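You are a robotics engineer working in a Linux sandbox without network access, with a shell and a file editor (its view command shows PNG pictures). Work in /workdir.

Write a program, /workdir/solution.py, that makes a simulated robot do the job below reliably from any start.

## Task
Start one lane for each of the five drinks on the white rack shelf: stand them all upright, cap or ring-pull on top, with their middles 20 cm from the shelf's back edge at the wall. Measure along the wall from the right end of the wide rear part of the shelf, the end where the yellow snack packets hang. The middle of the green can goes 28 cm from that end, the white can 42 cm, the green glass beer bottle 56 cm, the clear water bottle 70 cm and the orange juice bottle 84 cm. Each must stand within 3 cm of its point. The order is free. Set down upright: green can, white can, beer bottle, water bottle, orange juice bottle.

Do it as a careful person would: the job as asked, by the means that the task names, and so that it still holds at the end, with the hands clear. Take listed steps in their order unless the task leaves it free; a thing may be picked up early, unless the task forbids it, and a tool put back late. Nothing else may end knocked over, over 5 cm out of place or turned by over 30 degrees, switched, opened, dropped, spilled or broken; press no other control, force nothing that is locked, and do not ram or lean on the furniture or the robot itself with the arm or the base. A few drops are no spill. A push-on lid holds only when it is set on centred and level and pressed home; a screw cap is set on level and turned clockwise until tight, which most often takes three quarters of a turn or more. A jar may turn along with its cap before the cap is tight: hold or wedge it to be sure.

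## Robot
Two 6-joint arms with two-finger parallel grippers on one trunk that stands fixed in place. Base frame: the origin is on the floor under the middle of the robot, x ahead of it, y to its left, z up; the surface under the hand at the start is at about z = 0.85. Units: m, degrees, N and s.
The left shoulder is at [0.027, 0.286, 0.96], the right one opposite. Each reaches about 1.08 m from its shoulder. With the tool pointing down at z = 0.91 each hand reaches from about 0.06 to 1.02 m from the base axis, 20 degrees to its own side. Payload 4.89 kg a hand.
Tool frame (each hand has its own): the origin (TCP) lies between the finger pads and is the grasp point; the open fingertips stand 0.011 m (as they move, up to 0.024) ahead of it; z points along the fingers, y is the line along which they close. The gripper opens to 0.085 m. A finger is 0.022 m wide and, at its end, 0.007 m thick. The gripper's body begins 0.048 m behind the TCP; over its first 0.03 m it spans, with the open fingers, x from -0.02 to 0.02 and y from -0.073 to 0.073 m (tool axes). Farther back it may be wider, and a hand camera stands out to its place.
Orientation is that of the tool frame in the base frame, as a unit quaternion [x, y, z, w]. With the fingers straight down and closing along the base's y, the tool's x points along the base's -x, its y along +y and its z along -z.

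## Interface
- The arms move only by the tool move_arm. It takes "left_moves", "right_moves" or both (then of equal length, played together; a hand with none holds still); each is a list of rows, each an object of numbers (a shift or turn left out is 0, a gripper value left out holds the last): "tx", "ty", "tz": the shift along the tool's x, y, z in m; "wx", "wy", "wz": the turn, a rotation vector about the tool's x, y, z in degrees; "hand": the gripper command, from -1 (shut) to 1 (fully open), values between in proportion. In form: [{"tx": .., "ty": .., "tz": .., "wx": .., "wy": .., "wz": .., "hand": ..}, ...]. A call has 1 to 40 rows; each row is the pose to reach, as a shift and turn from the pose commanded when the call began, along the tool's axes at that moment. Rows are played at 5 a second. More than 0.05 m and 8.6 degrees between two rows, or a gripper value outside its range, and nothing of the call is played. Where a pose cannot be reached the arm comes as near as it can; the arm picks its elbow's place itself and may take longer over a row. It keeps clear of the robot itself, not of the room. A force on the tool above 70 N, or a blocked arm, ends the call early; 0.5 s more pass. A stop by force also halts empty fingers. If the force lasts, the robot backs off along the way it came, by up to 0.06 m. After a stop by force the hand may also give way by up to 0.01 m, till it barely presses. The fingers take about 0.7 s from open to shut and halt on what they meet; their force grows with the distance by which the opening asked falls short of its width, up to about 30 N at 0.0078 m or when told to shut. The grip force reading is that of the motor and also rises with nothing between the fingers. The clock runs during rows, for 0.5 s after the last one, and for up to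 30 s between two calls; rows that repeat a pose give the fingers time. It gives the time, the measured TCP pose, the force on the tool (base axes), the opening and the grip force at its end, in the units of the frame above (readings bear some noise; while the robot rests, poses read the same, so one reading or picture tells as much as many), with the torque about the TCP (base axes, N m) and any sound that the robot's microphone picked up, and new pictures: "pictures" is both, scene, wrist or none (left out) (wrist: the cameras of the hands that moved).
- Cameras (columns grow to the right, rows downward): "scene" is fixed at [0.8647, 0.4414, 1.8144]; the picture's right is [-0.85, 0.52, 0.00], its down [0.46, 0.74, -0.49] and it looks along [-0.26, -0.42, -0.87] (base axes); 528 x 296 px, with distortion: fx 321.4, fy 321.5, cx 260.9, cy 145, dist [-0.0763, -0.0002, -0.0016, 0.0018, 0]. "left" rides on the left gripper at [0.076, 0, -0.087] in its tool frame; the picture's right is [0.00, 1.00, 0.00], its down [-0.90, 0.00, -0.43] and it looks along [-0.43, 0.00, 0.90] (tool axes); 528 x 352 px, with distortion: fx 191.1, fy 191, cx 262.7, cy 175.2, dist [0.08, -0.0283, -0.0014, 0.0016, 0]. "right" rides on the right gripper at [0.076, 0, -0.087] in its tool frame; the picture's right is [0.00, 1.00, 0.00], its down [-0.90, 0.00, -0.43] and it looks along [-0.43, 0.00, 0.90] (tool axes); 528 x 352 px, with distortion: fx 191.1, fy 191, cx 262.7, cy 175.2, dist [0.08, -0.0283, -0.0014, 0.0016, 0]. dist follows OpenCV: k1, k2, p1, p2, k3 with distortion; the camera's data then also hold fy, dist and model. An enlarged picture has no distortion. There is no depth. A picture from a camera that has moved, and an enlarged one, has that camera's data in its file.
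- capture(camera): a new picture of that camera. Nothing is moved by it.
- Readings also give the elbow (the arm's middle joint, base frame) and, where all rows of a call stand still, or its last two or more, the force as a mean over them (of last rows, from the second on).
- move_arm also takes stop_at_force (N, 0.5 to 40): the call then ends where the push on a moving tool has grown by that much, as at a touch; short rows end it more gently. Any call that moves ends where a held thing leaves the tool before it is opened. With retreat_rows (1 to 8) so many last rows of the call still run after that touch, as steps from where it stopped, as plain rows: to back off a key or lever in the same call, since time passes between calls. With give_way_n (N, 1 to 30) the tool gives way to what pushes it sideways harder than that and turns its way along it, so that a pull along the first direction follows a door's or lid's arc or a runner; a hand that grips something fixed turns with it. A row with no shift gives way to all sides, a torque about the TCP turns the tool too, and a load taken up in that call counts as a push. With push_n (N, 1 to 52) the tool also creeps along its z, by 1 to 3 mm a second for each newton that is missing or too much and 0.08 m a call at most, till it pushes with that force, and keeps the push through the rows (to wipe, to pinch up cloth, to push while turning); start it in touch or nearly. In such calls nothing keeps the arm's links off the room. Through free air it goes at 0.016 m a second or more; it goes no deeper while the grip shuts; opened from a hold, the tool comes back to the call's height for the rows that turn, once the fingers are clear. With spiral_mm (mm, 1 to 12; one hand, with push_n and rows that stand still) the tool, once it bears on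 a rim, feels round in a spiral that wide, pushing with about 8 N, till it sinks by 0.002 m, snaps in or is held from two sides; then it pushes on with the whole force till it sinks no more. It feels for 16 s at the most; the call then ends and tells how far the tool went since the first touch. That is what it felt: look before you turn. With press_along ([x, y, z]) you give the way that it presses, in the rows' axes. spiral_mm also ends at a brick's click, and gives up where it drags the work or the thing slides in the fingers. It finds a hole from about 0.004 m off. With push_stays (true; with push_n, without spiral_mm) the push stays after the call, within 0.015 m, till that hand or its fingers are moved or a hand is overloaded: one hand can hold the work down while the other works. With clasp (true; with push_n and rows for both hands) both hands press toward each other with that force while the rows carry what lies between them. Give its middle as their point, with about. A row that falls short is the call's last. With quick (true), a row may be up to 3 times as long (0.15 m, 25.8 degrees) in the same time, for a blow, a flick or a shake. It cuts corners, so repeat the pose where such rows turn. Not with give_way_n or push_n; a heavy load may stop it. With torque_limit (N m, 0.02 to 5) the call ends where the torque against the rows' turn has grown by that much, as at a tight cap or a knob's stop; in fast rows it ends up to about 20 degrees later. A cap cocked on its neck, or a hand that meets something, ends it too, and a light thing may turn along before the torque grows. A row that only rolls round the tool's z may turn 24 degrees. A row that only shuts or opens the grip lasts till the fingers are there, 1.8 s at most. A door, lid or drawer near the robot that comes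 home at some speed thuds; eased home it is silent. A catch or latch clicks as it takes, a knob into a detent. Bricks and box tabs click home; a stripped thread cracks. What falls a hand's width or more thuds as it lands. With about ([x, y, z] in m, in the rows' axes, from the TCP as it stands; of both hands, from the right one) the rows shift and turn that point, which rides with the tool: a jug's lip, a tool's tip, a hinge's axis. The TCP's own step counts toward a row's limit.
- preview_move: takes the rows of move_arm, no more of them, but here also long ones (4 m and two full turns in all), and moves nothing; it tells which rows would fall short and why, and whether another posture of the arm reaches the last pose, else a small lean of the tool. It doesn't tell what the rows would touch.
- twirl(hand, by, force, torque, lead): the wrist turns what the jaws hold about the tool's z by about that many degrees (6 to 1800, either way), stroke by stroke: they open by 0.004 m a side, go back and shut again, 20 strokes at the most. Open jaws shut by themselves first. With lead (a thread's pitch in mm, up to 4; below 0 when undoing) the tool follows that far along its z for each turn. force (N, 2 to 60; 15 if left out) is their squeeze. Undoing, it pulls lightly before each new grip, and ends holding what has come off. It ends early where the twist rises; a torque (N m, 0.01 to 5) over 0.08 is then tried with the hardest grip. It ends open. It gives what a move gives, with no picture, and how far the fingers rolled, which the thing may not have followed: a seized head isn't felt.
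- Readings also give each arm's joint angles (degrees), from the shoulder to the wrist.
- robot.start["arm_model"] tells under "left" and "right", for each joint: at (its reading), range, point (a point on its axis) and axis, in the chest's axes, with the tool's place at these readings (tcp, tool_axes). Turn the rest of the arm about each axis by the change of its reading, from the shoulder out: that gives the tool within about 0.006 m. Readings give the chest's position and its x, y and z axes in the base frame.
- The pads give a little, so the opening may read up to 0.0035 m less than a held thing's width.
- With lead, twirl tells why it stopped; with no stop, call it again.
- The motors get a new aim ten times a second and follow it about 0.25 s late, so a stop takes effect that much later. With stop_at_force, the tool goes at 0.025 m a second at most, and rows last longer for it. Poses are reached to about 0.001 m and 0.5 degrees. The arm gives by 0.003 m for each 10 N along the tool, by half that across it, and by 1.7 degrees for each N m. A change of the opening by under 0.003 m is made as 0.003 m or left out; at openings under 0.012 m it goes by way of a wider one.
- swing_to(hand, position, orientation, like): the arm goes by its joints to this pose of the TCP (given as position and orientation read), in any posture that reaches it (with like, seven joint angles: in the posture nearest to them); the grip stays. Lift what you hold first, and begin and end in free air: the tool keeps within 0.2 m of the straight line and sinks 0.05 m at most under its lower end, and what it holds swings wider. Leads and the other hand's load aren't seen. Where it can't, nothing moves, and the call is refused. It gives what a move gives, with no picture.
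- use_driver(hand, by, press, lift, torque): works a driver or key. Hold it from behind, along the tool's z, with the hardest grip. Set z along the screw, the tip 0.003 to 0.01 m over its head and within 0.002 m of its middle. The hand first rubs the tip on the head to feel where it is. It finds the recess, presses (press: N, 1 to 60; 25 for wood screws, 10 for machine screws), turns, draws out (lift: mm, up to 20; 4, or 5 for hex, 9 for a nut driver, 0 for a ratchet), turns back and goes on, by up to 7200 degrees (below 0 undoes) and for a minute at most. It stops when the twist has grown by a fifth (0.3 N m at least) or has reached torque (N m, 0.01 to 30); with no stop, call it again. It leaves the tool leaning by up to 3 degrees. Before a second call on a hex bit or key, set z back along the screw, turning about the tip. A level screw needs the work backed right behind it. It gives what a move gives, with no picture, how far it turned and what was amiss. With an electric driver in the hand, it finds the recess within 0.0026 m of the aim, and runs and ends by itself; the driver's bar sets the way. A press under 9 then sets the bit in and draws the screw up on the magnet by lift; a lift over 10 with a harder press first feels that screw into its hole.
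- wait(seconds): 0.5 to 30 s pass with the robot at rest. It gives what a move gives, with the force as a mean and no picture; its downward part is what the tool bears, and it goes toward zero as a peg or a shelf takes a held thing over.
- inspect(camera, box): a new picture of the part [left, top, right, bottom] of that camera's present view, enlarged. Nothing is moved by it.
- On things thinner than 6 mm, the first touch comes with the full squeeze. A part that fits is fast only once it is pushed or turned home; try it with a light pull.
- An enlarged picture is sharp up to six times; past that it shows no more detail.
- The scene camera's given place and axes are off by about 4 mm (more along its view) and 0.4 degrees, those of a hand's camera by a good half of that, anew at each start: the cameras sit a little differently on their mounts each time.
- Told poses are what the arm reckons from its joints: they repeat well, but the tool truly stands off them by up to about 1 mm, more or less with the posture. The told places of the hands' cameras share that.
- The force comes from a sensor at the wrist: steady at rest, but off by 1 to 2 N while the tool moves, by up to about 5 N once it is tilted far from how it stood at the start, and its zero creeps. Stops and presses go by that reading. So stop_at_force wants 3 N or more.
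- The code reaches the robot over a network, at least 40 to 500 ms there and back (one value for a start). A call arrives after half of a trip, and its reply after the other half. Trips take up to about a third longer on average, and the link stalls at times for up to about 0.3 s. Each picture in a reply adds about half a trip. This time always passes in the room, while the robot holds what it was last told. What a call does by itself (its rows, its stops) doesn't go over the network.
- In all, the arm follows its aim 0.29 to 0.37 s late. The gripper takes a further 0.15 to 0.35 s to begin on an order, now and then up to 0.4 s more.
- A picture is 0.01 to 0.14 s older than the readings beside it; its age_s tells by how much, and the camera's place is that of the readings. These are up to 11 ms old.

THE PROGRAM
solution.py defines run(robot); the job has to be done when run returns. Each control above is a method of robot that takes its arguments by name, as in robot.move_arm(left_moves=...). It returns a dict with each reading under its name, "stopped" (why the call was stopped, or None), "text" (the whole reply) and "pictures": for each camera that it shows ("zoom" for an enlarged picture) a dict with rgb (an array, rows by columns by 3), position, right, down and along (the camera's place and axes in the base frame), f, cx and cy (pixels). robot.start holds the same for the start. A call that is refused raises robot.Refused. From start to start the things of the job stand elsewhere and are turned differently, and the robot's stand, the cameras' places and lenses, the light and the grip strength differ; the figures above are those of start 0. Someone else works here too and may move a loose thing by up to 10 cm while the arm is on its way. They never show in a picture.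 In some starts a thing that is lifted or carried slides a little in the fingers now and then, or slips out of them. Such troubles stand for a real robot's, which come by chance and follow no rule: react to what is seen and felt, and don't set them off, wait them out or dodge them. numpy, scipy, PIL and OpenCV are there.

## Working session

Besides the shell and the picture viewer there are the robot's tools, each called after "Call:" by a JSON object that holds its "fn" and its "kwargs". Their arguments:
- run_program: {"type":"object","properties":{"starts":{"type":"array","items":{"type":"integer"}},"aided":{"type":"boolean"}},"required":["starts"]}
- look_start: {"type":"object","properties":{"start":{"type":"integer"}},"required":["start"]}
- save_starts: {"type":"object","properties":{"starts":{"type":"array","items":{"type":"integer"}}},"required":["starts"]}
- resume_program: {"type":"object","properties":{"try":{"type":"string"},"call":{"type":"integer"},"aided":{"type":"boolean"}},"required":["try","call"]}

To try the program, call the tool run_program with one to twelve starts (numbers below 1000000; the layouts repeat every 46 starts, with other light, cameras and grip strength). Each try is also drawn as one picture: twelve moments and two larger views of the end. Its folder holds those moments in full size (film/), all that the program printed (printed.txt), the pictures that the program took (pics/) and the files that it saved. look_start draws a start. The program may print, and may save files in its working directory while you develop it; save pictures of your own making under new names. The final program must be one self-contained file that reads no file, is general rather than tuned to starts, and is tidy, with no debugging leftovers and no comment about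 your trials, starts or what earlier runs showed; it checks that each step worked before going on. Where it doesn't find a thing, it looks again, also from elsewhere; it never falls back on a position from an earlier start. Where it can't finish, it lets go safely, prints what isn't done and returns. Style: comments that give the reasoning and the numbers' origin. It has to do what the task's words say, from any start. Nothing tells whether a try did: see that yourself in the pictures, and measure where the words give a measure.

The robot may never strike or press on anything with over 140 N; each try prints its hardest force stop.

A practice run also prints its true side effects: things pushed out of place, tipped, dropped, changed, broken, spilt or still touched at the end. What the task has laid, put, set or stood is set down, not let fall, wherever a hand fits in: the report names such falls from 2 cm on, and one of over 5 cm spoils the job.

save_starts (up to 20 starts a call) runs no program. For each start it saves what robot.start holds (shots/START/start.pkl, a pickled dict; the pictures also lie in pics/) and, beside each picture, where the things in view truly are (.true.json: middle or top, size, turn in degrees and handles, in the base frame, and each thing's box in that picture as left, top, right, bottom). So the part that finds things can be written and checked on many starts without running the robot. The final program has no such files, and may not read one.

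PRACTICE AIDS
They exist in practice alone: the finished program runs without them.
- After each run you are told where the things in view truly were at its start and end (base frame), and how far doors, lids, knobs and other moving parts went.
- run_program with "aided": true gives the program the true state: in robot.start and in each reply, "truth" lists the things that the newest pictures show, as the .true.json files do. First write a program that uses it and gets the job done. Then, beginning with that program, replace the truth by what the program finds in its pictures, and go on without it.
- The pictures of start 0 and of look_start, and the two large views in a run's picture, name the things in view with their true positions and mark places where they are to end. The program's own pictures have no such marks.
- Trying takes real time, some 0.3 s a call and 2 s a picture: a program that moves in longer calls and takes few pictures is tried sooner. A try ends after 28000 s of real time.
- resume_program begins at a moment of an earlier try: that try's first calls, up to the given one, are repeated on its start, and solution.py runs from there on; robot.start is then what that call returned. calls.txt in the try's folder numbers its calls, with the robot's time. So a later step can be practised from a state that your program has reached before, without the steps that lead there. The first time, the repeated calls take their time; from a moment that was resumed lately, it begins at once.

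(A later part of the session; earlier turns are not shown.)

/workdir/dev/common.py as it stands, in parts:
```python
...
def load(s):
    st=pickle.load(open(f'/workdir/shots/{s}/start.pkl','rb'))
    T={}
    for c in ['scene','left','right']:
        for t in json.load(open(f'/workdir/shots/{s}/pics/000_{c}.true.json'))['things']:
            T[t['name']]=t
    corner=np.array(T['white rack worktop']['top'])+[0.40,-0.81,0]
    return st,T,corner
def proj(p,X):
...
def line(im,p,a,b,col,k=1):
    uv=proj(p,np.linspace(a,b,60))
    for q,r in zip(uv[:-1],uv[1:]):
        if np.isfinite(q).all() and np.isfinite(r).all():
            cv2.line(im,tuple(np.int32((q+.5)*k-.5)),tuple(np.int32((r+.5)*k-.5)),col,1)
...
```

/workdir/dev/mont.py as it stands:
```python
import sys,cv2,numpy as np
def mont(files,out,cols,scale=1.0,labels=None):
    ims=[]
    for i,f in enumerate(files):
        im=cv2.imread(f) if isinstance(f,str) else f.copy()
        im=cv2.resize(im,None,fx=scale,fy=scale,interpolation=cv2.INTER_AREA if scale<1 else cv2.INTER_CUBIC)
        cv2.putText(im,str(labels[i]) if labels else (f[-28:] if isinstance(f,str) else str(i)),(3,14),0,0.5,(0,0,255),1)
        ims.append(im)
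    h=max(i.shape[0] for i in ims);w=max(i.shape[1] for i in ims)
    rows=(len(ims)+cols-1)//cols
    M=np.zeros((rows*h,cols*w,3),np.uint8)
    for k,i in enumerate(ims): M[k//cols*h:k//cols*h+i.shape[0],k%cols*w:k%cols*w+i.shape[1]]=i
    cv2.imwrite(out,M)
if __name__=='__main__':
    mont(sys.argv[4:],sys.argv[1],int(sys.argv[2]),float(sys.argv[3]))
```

View /workdir/dev/m1.png

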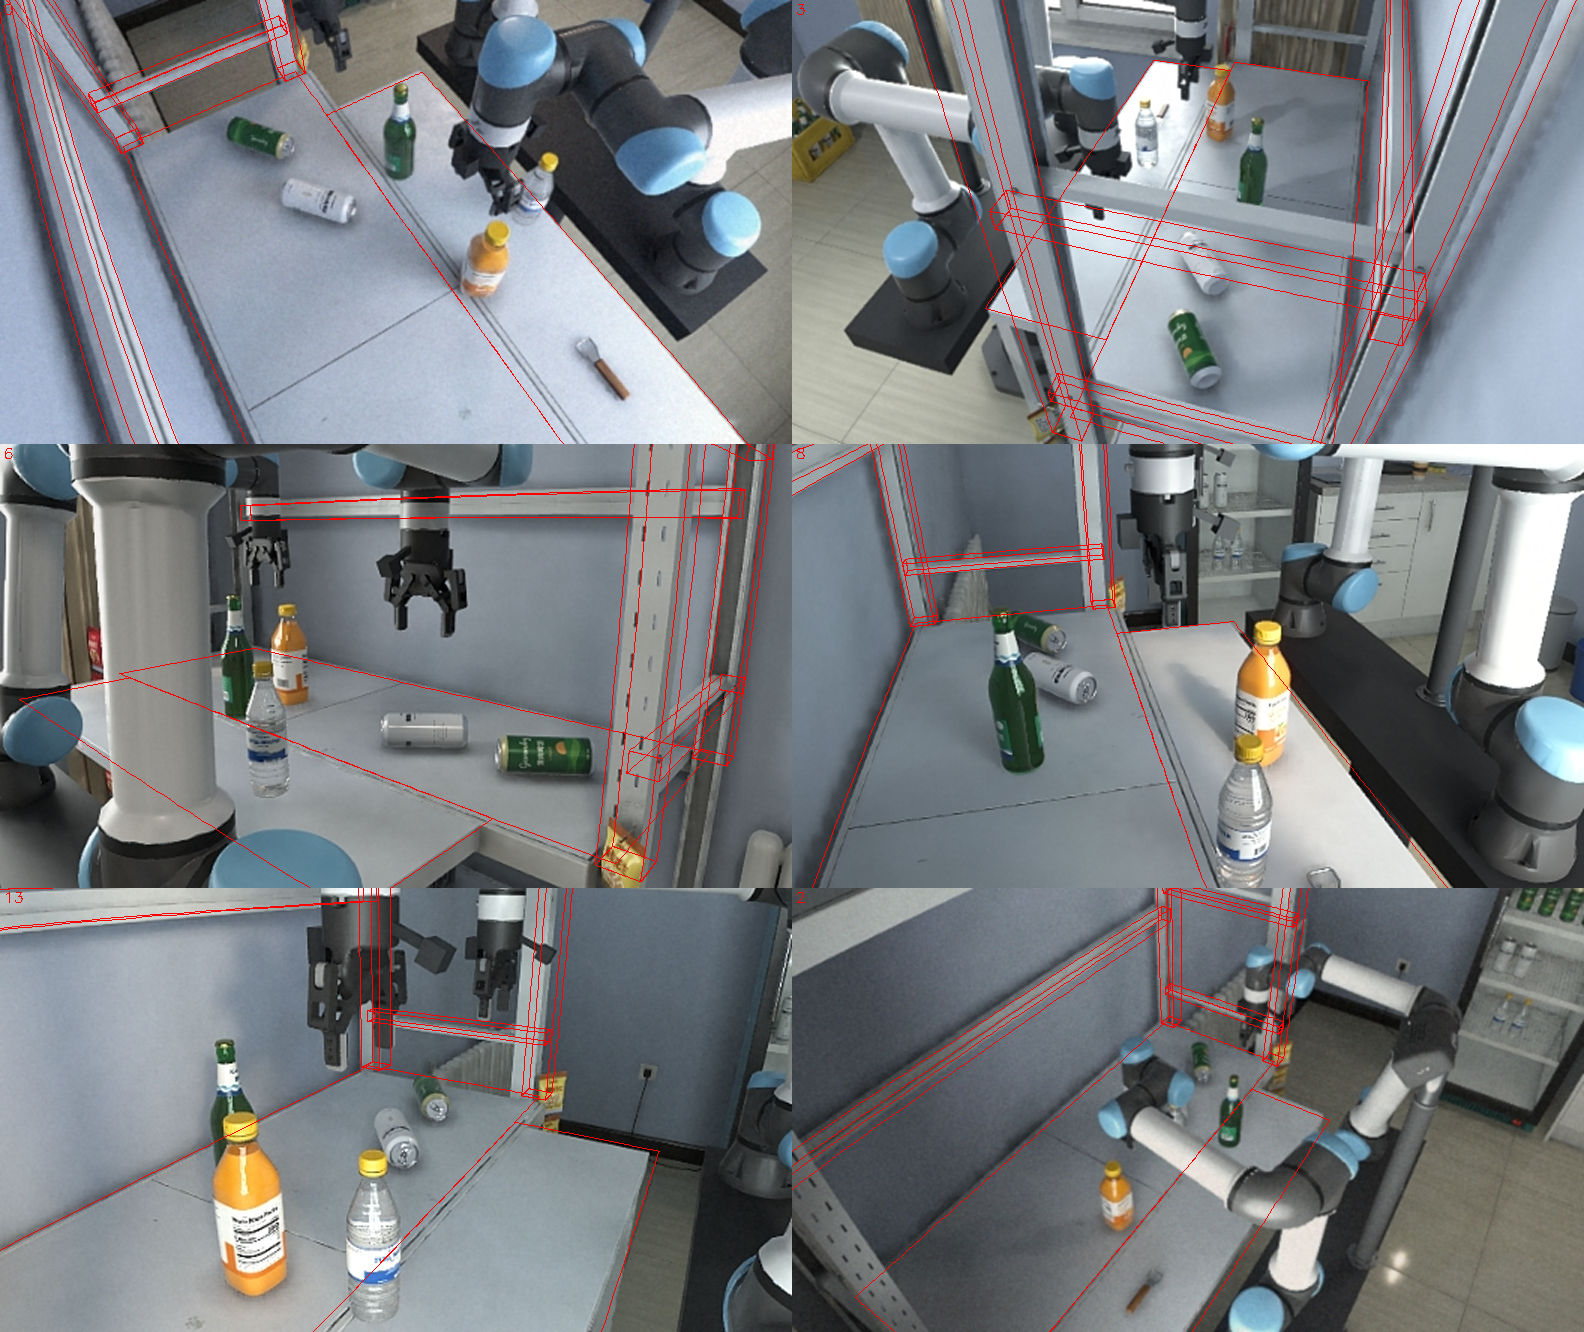

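```bash
cd /workdir; cat > solution.py <<'E'
import numpy as np, cv2
from scipy.spatial.transform import Rotation as Rot
def pose(r,h): return np.array(r[h+'_position']),Rot.from_quat(r[h+'_orientation'])
DOWN=Rot.from_quat([0,1,0,0])
def go(robot,r,T,pictures='none'):
    n=1;D={}
    for h,(p,R) in T.items():
        p0,R0=pose(r,h);d=R0.inv().apply(np.array(p)-p0);w=(R0.inv()*R).as_rotvec(degrees=True)
        D[h]=(d,w);n=max(n,int(np.linalg.norm(d)/0.04)+1,int(np.linalg.norm(w)/8)+1)
    a={h+'_moves':[dict(zip(['tx','ty','tz','wx','wy','wz'],map(float,np.r_[d,w]*k/n))) for k in range(1,n+1)] for h,(d,w) in D.items()}
    for v in a.values(): v.append(v[-1])
    r=robot.move_arm(pictures=pictures,**a);return r
def run(robot):
    r=robot.start
    r=go(robot,r,{h:(np.r_[pose(r,h)[0][:2],1.28],DOWN) for h in('left','right')})
    r=go(robot,r,{'left':([.47,.3,1.33],DOWN),'right':([.47,-.25,1.33],DOWN)},'both')
    print(r['text']); print(r.keys())
    L=Rot.from_euler('y',-18,degrees=True)*DOWN
    r=go(robot,r,{'left':([.68,.25,1.30],L),'right':([.68,-.25,1.30],L)},'wrist')
    print(r['text'])
    P=r['pictures']
    for t in r['truth']:
        if 'can' in t['name'] or t['name'].endswith('bottle'):
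            for h in ('left','right'):
                p=P[h];X=np.array(t['centre'])-p['position'];z=X@p['along']
                u=p['cx']+p['f']*(X@p['right'])/z;v=p['cy']+p['f']*(X@p['down'])/z
                b=[max(0,u-66),max(0,v-44),min(528,u+66),min(352,v+44)]
                try:
                    q=robot.inspect(camera=h,box=[int(x) for x in b]);z=q['pictures']['zoom'];print(t['name'],h,b,z['rgb'].shape,z['f'],z['cx'],z['cy'],z['along'])
                except robot.Refused as e: print(e)
    print(q.keys(),q['text'])
    # hands face each other
    A=Rot.from_euler('x',60,degrees=True)*DOWN
    r=go(robot,r,{'left':([.55,.15,1.30],DOWN),'right':([.55,-.12,1.34],A)},'both')
    print(r['text'])
    r=go(robot,r,{'left':([.55,.15,1.30],Rot.from_euler('z',90,degrees=True)*DOWN),'right':([.55,-.12,1.34],A)},'both')
    print(r['text'])
E
```

```text
(no output)
```

Call:
{"fn": "run_program", "kwargs": {"starts": [1], "aided": true}}

```text
start 1: the program ran to its end; ended at 17 s after 15 calls; force stops 0; side effects: none; picture: runs/003_start1/film.png
truly, at the start (base frame, m): lager can middle [0.705, -0.365, 0.883], turned -144.0 degrees; white rack worktop top [0.61, 0.24, 0.85], turned -90.0 degrees; wheat beer can middle [0.663, -0.127, 0.883], turned 40.0 degrees; beer bottle middle [0.711, 0.045, 0.987], turned -153.0 degrees; water bottle middle [0.518, 0.189, 0.956], turned 146.0 degrees; orange juice bottle middle [0.64, 0.253, 0.966], turned -47.0 degrees; lid middle [0.64, 0.253, 1.079], turned -47.0 degrees; lid middle [0.518, 0.189, 1.06], turned 146.0 degrees; crown cap middle [0.711, 0.045, 1.123], turned -153.0 degrees; ring pull middle [0.657, -0.301, 0.882], turned to -0.0 degrees (shut 0.0, open 85.0); ring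 pull middle [0.612, -0.066, 0.884], turned to -0.0 degrees (shut 0.0, open 85.0); bottle opener middle [0.36, 0.497, 0.857], turned -90.0 degrees
truly, at the end (base frame, m): lager can middle [0.705, -0.365, 0.883], turned -144.0 degrees; white rack worktop top [0.61, 0.24, 0.85], turned -90.0 degrees; wheat beer can middle [0.663, -0.127, 0.883], turned 40.0 degrees; beer bottle middle [0.711, 0.045, 0.987], turned -153.0 degrees; water bottle middle [0.518, 0.189, 0.956], turned 146.0 degrees; orange juice bottle middle [0.64, 0.253, 0.966], turned -47.0 degrees; lid middle [0.518, 0.189, 1.06], turned 146.0 degrees; lid middle [0.64, 0.253, 1.079], turned -47.0 degrees; crown cap middle [0.711, 0.045, 1.123], turned -153.0 degrees
truly, parts that move: ring pull turns from 0 (shut) to 85 (open) degrees: -0 at the start, -0 to -0 on the way, -0 at the end; ring pull turns from 0 (shut) to 85 (open) degrees: -0 at the start, -0 to -0 on the way, -0 at the end; ring pull turns from 0 (shut) to 85 (open) degrees: -0 at the start, -0 to -0 on the way, -0 at the end
 520.1 [ 6.863e-01 -3.000e-04 -7.274e-01]
beer bottle right [np.float64(352.8353723611457), np.float64(43.47024074008212), np.float64(484.8353723611457), np.float64(131.47024074008212)] (354, 528, 3) 794.3 -347.0 526.4 [ 0.6904  0.0014 -0.7235]
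-27 is not a number from 0 to 352
533 is not a number from 0 to 528
orange juice bottle left [np.float64(198.8497378310867), 0, np.float64(330.8497378310867), np.float64(86.27682696851721)] (354, 528, 3) 783.0 259.3 697.6 [ 6.863e-01 -4.000e-04 -7.274e-01]
orange juice bottle right [np.float64(491.185001010002), 0, 528, np.float64(83.43904271808546)] (354, 528, 3) 801.3 -603.2 717.1 [ 0.6904  0.0014 -0.7235]
dict_keys(['stopped', 'text', '4.19 times; it has an f, cx and cy of its own', 'truth', 'pictures']) 4.19 times; it has an f, cx and cy of its own
time_s: 12.3
left_position: [0.5495, 0.1508, 1.2988]
left_orientation: [0.002, 1.0, 0.002, 0.002]
left_force: [0.0, -0.8, 0.2]
left_ft_torque: [0.11, 0.03, 0.0]
left_grip_width: 0.085
left_finger_force: 0.0
left_joint angles: [15.0, 11.7, 0.0, 53.6, 65.4, 90.2, 14.8]
left_elbow: [0.1408, 0.391, 1.376]
right_position: [0.5492, -0.1209, 1.3402]
right_orientation: [-0.001, 0.866, 0.499, -0.001]
right_force: [0.6, -0.8, -1.2]
right_ft_torque: [0.19, 0.03, 0.05]
right_grip_width: 0.085
right_finger_force: 0.1
right_joint angles: [-5.2, 0.0, 0.0, 76.3, 67.2, 30.6, -10.5]
right_elbow: [0.0609, -0.4128, 1.3851]
left joints allow a turn about the tool's z of: [190.0, -160.0]
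right joints allow a turn about the tool's z of: [180.0, -160.0]
chest position: [-0.0001, -0.0001, 0.9599]
chest axes: [[1.0, 0.0, 0.0], [0.0, 1.0, -0.0001], [0.0, 0.0001, 1.0]]
time_s: 16.2
left_position: [0.5501, 0.1498, 1.3]
left_orientation: [0.708, -0.706, 0.0, 0.0]
left_force: [-0.4, 0.1, 0.7]
left_ft_torque: [0.01, -0.03, -0.01]
left_grip_width: 0.085
left_finger_force: 0.0
left_joint angles: [15.0, 12.0, 0.0, 52.9, 64.9, 90.0, 105.2]
left_elbow: [0.1441, 0.3901, 1.376]
right_position: [0.5503, -0.1196, 1.3402]
right_orientation: [0.0, 0.867, 0.499, -0.001]
right_force: [1.0, -1.0, -0.5]
right_ft_torque: [0.1, 0.05, 0.09]
right_grip_width: 0.085
right_finger_force: 0.0
right_joint angles: [-5.1, 0.2, 0.0, 76.2, 67.5, 30.6, -10.3]
right_elbow: [0.062, -0.4128, 1.3851]
left joints allow a turn about the tool's z of: [280.0, -70.0]
right joints allow a turn about the tool's z of: [180.0, -160.0]
chest position: [-0.0001, -0.0001, 0.9599]
chest axes: [[1.0, 0.0, 0.0], [0.0, 1.0, 0.0], [0.0, 0.0, 1.0]]
```

```bash
cd /workdir; ls runs/003_start1 runs/003_start1/pics | grep -v json | tr '\n' ' '; cat runs/003_start1/calls.txt | cut -c1-200| head -5; F=$(ls runs/003_start1/pics/*.png | tail -n +4); python3 dev/mont.py dev/m1.png 3 1 $(echo $F | cut -d' ' -f1-12);  python3 dev/mont.py dev/m2.png 3 1 $(echo $F | cut -d' ' -f13-)
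```

```text
runs/003_start1: calls.txt film film.png pics printed.txt solution.py  runs/003_start1/pics: 000_left.png 000_right.png 000_scene.png 002_left.png 002_right.png 002_scene.png 003_left.png 003_right.png 004_zoom.png 005_zoom.png 006_zoom.png 007_zoom.png 008_zoom.png 009_zoom.png 010_zoom.png 012_zoom.png 013_left.png 013_right.png 013_scene.png 014_left.png 014_right.png 014_scene.png 1 1.8 s move_arm
2 3.7 s move_arm
3 6.3 s move_arm
4 6.7 s inspect
5 7.1 s inspect
```

View /workdir/dev/m1.png

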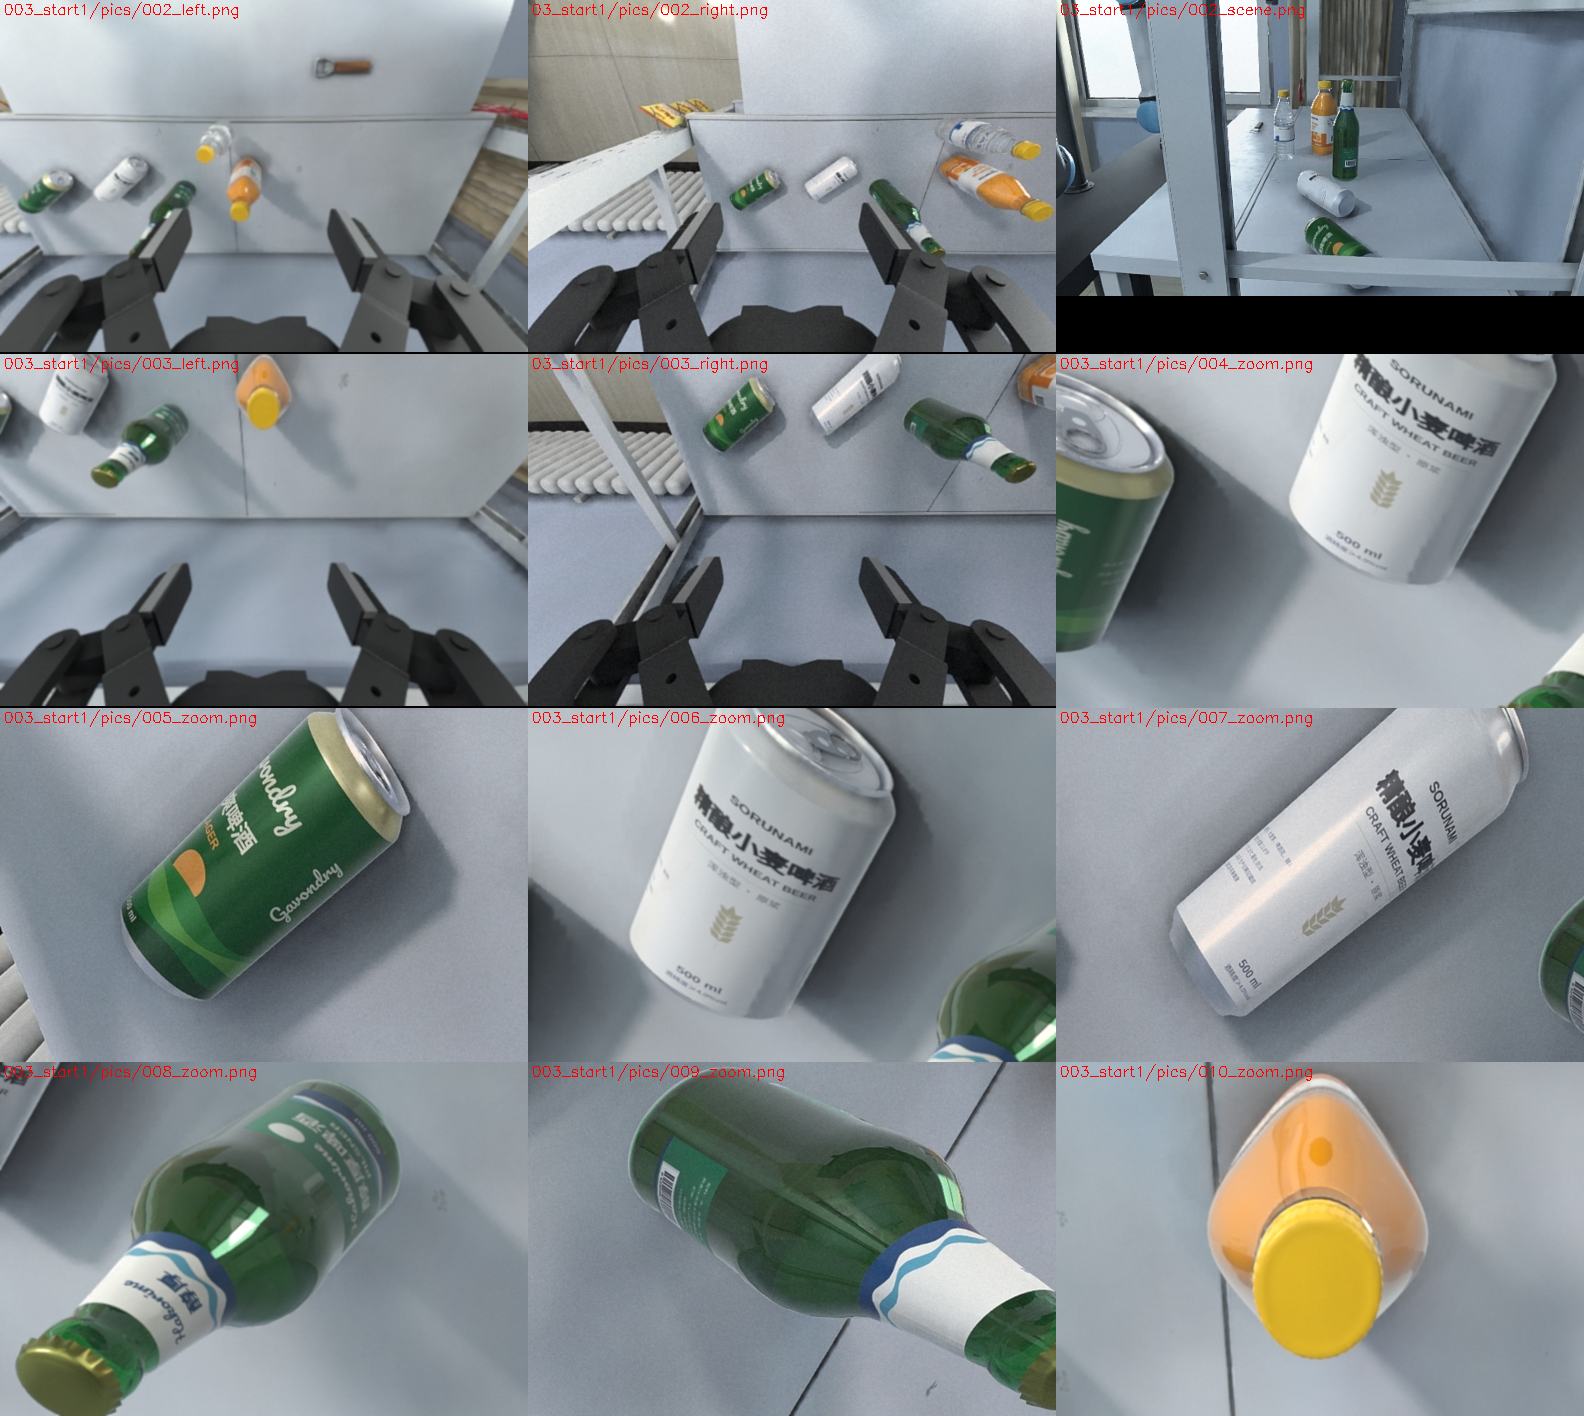

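View /workdir/dev/m2.png

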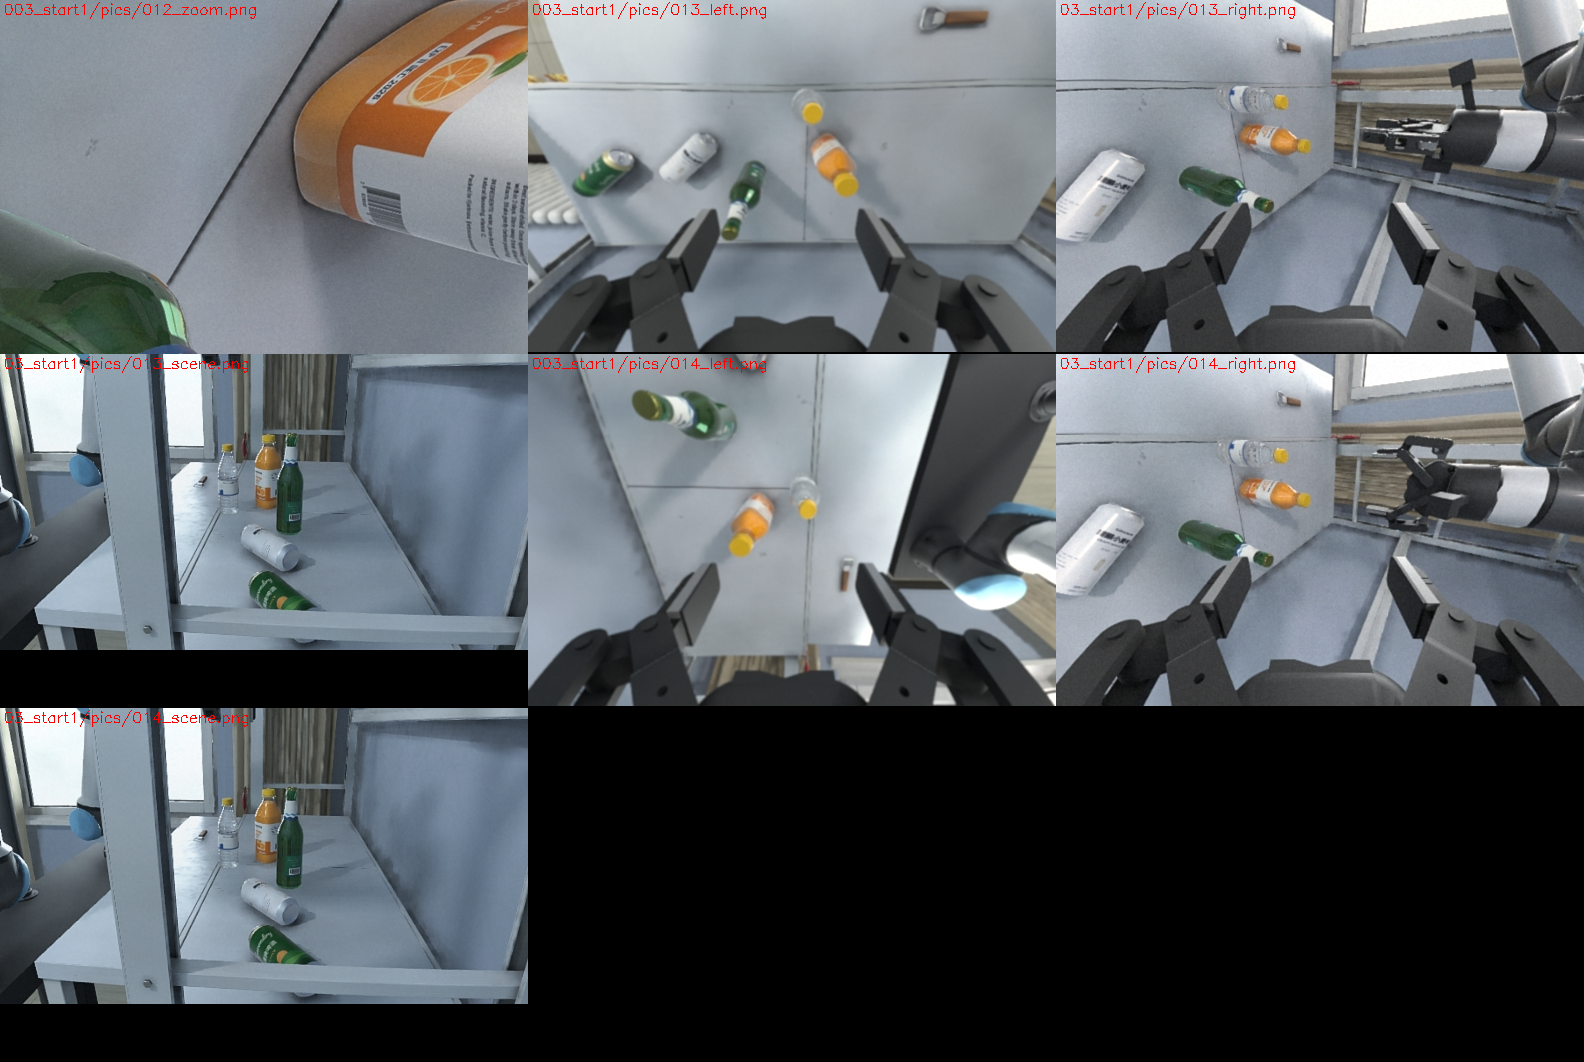

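```bash
cd /workdir; cat > solution.py <<'E'
import numpy as np, json
def run(robot):
    r=robot.start
    p=r['pictures']['scene']
    for t in r['truth']:
        if 'can' in t['name'] or t['name'].endswith('bottle'):
            X=np.array(t['centre'])-p['position'];z=X@p['along']
            u=p['cx']+p['f']*(X@p['right'])/z;v=p['cy']+p['f']*(X@p['down'])/z
            k=p['f']*0.16/z
            b=[max(0,u-k*1.78),max(0,v-k),min(528,u+k*1.78),min(296,v+k)]
            q=robot.inspect(camera='scene',box=[int(x) for x in b]);print(t['name'])
    X=np.array(r['right_position'])+[0,0,.08]-p['position'];z=X@p['along']
    u=p['cx']+p['f']*(X@p['right'])/z;v=p['cy']+p['f']*(X@p['down'])/z
    k=p['f']*0.13/z
    q=robot.inspect(camera='scene',box=[int(x) for x in [max(0,u-k*1.78),max(0,v-k),min(528,u+k*1.78),min(296,v+k)]])
E
```

```text
(no output)
```

Call:
{"fn": "run_program", "kwargs": {"starts": [6], "aided": true}}

```text
start 6: the program ran to its end; ended at 1 s after 6 calls; force stops 0; side effects: none; picture: runs/004_start6/film.png
truly, at the start (base frame, m): lager can middle [0.705, -0.315, 0.883], turned -144.0 degrees; white rack worktop top [0.61, 0.29, 0.85], turned -90.0 degrees; wheat beer can middle [0.663, -0.077, 0.883], turned 40.0 degrees; beer bottle middle [0.529, 0.35, 0.987], turned 75.0 degrees; water bottle middle [0.342, -0.008, 0.956], turned -49.0 degrees; orange juice bottle middle [0.676, 0.35, 0.966], turned 175.0 degrees; lid middle [0.676, 0.35, 1.079], turned 175.0 degrees; crown cap middle [0.529, 0.35, 1.123], turned 75.0 degrees; lid middle [0.342, -0.008, 1.06], turned -49.0 degrees; ring pull middle [0.657, -0.251, 0.882], turned to -0.0 degrees (shut 0.0, open 85.0); ring pull middle [0.612, -0.016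, 0.884], turned to -0.0 degrees (shut 0.0, open 85.0); peanut packet middle [0.48, -0.537, 0.861], turned -128.0 degrees
truly, at the end (base frame, m): lager can middle [0.705, -0.315, 0.883], turned -144.0 degrees; white rack worktop top [0.61, 0.29, 0.85], turned -90.0 degrees; wheat beer can middle [0.663, -0.077, 0.883], turned 40.0 degrees; beer bottle middle [0.529, 0.35, 0.987], turned 75.0 degrees; water bottle middle [0.342, -0.008, 0.956], turned -49.0 degrees; orange juice bottle middle [0.676, 0.35, 0.966], turned 175.0 degrees; lid middle [0.676, 0.35, 1.079], turned 175.0 degrees; crown cap middle [0.529, 0.35, 1.123], turned 75.0 degrees; lid middle [0.342, -0.008, 1.06], turned -49.0 degrees; ring pull middle [0.657, -0.251, 0.882], turned to -0.0 degrees (shut 0.0, open 85.0); ring pull middle [0.612, -0.016, 0.884], turned to -0.0 degrees (shut 0.0, open 85.0); peanut packet middle [0.48, -0.537, 0.861], turned -128.0 degrees
truly, parts that move: ring pull turns from 0 (shut) to 85 (open) degrees: -0 at the start, -0 to -0 on the way, -0 at the end; ring pull turns from 0 (shut) to 85 (open) degrees: -0 at the start, -0 to -0 on the way, -0 at the end
lager can
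wheat beer can
beer bottle
water bottle
orange juice bottle
```

```bash
cd /workdir/dev; cat >> common.py <<'E'
def pic(f):
    p=json.load(open(f[:-4]+'.json'))
    for k in ('position','right','down','along','dist'):
        if k in p: p[k]=np.array(p[k],float)
    p['rgb']=cv2.imread(f)[...,::-1].copy()
    return p
E
ls ../runs/004_start6/pics | tr '\n' ' '
cat > prof.py <<'E'
from common import *
O=[((0.705,-0.315,0.883),(-.588,.809,0),.167),((0.663,-0.077,0.883),(-.643,.766,0),.167),((0.529,0.35,0.9875),(0,0,1),.275),((0.342,-0.008,0.9565),(0,0,1),.213),((0.676,0.35,0.9665),(0,0,1),.233)]
ims=[]
for i,(c,a,L) in enumerate(O):
    p=pic(f'../runs/004_start6/pics/00{i+1}_zoom.png');a=np.array(a);f=np.array(c)-a*L/2
    s=np.cross(a,p['position']-c);s/=np.linalg.norm(s)
    k=3000
    h,r=np.meshgrid(0.29-np.arange(930)/k,(np.arange(300)-150)/k,indexing='ij')
    uv=proj(p,f+h.reshape(-1,1)*a+r.reshape(-1,1)*s).reshape(*h.shape,2).astype(np.float32)
    im=cv2.remap(p['rgb'][...,::-1].copy(),uv,None,cv2.INTER_CUBIC)
    for j in range(0,30):
        y=int((0.29-j/100)*k);cv2.line(im,(0,y),(12,y),(0,0,255),1);cv2.putText(im,str(j),(12,y+4),0,.35,(0,0,255))
        for x in range(30,300,30): im[y,x]=(0,0,255);im[y,x+1]=(0,0,255)
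    ims.append(im)
cv2.imwrite('m1.png',np.hstack(ims))
E
python3 prof.py
```

```text
000_left.json 000_left.png 000_right.json 000_right.png 000_scene.json 000_scene.png 001_zoom.json 001_zoom.png 002_zoom.json 002_zoom.png 003_zoom.json 003_zoom.png 004_zoom.json 004_zoom.png 005_zoom.json 005_zoom.png 006_zoom.json 006_zoom.png 
```

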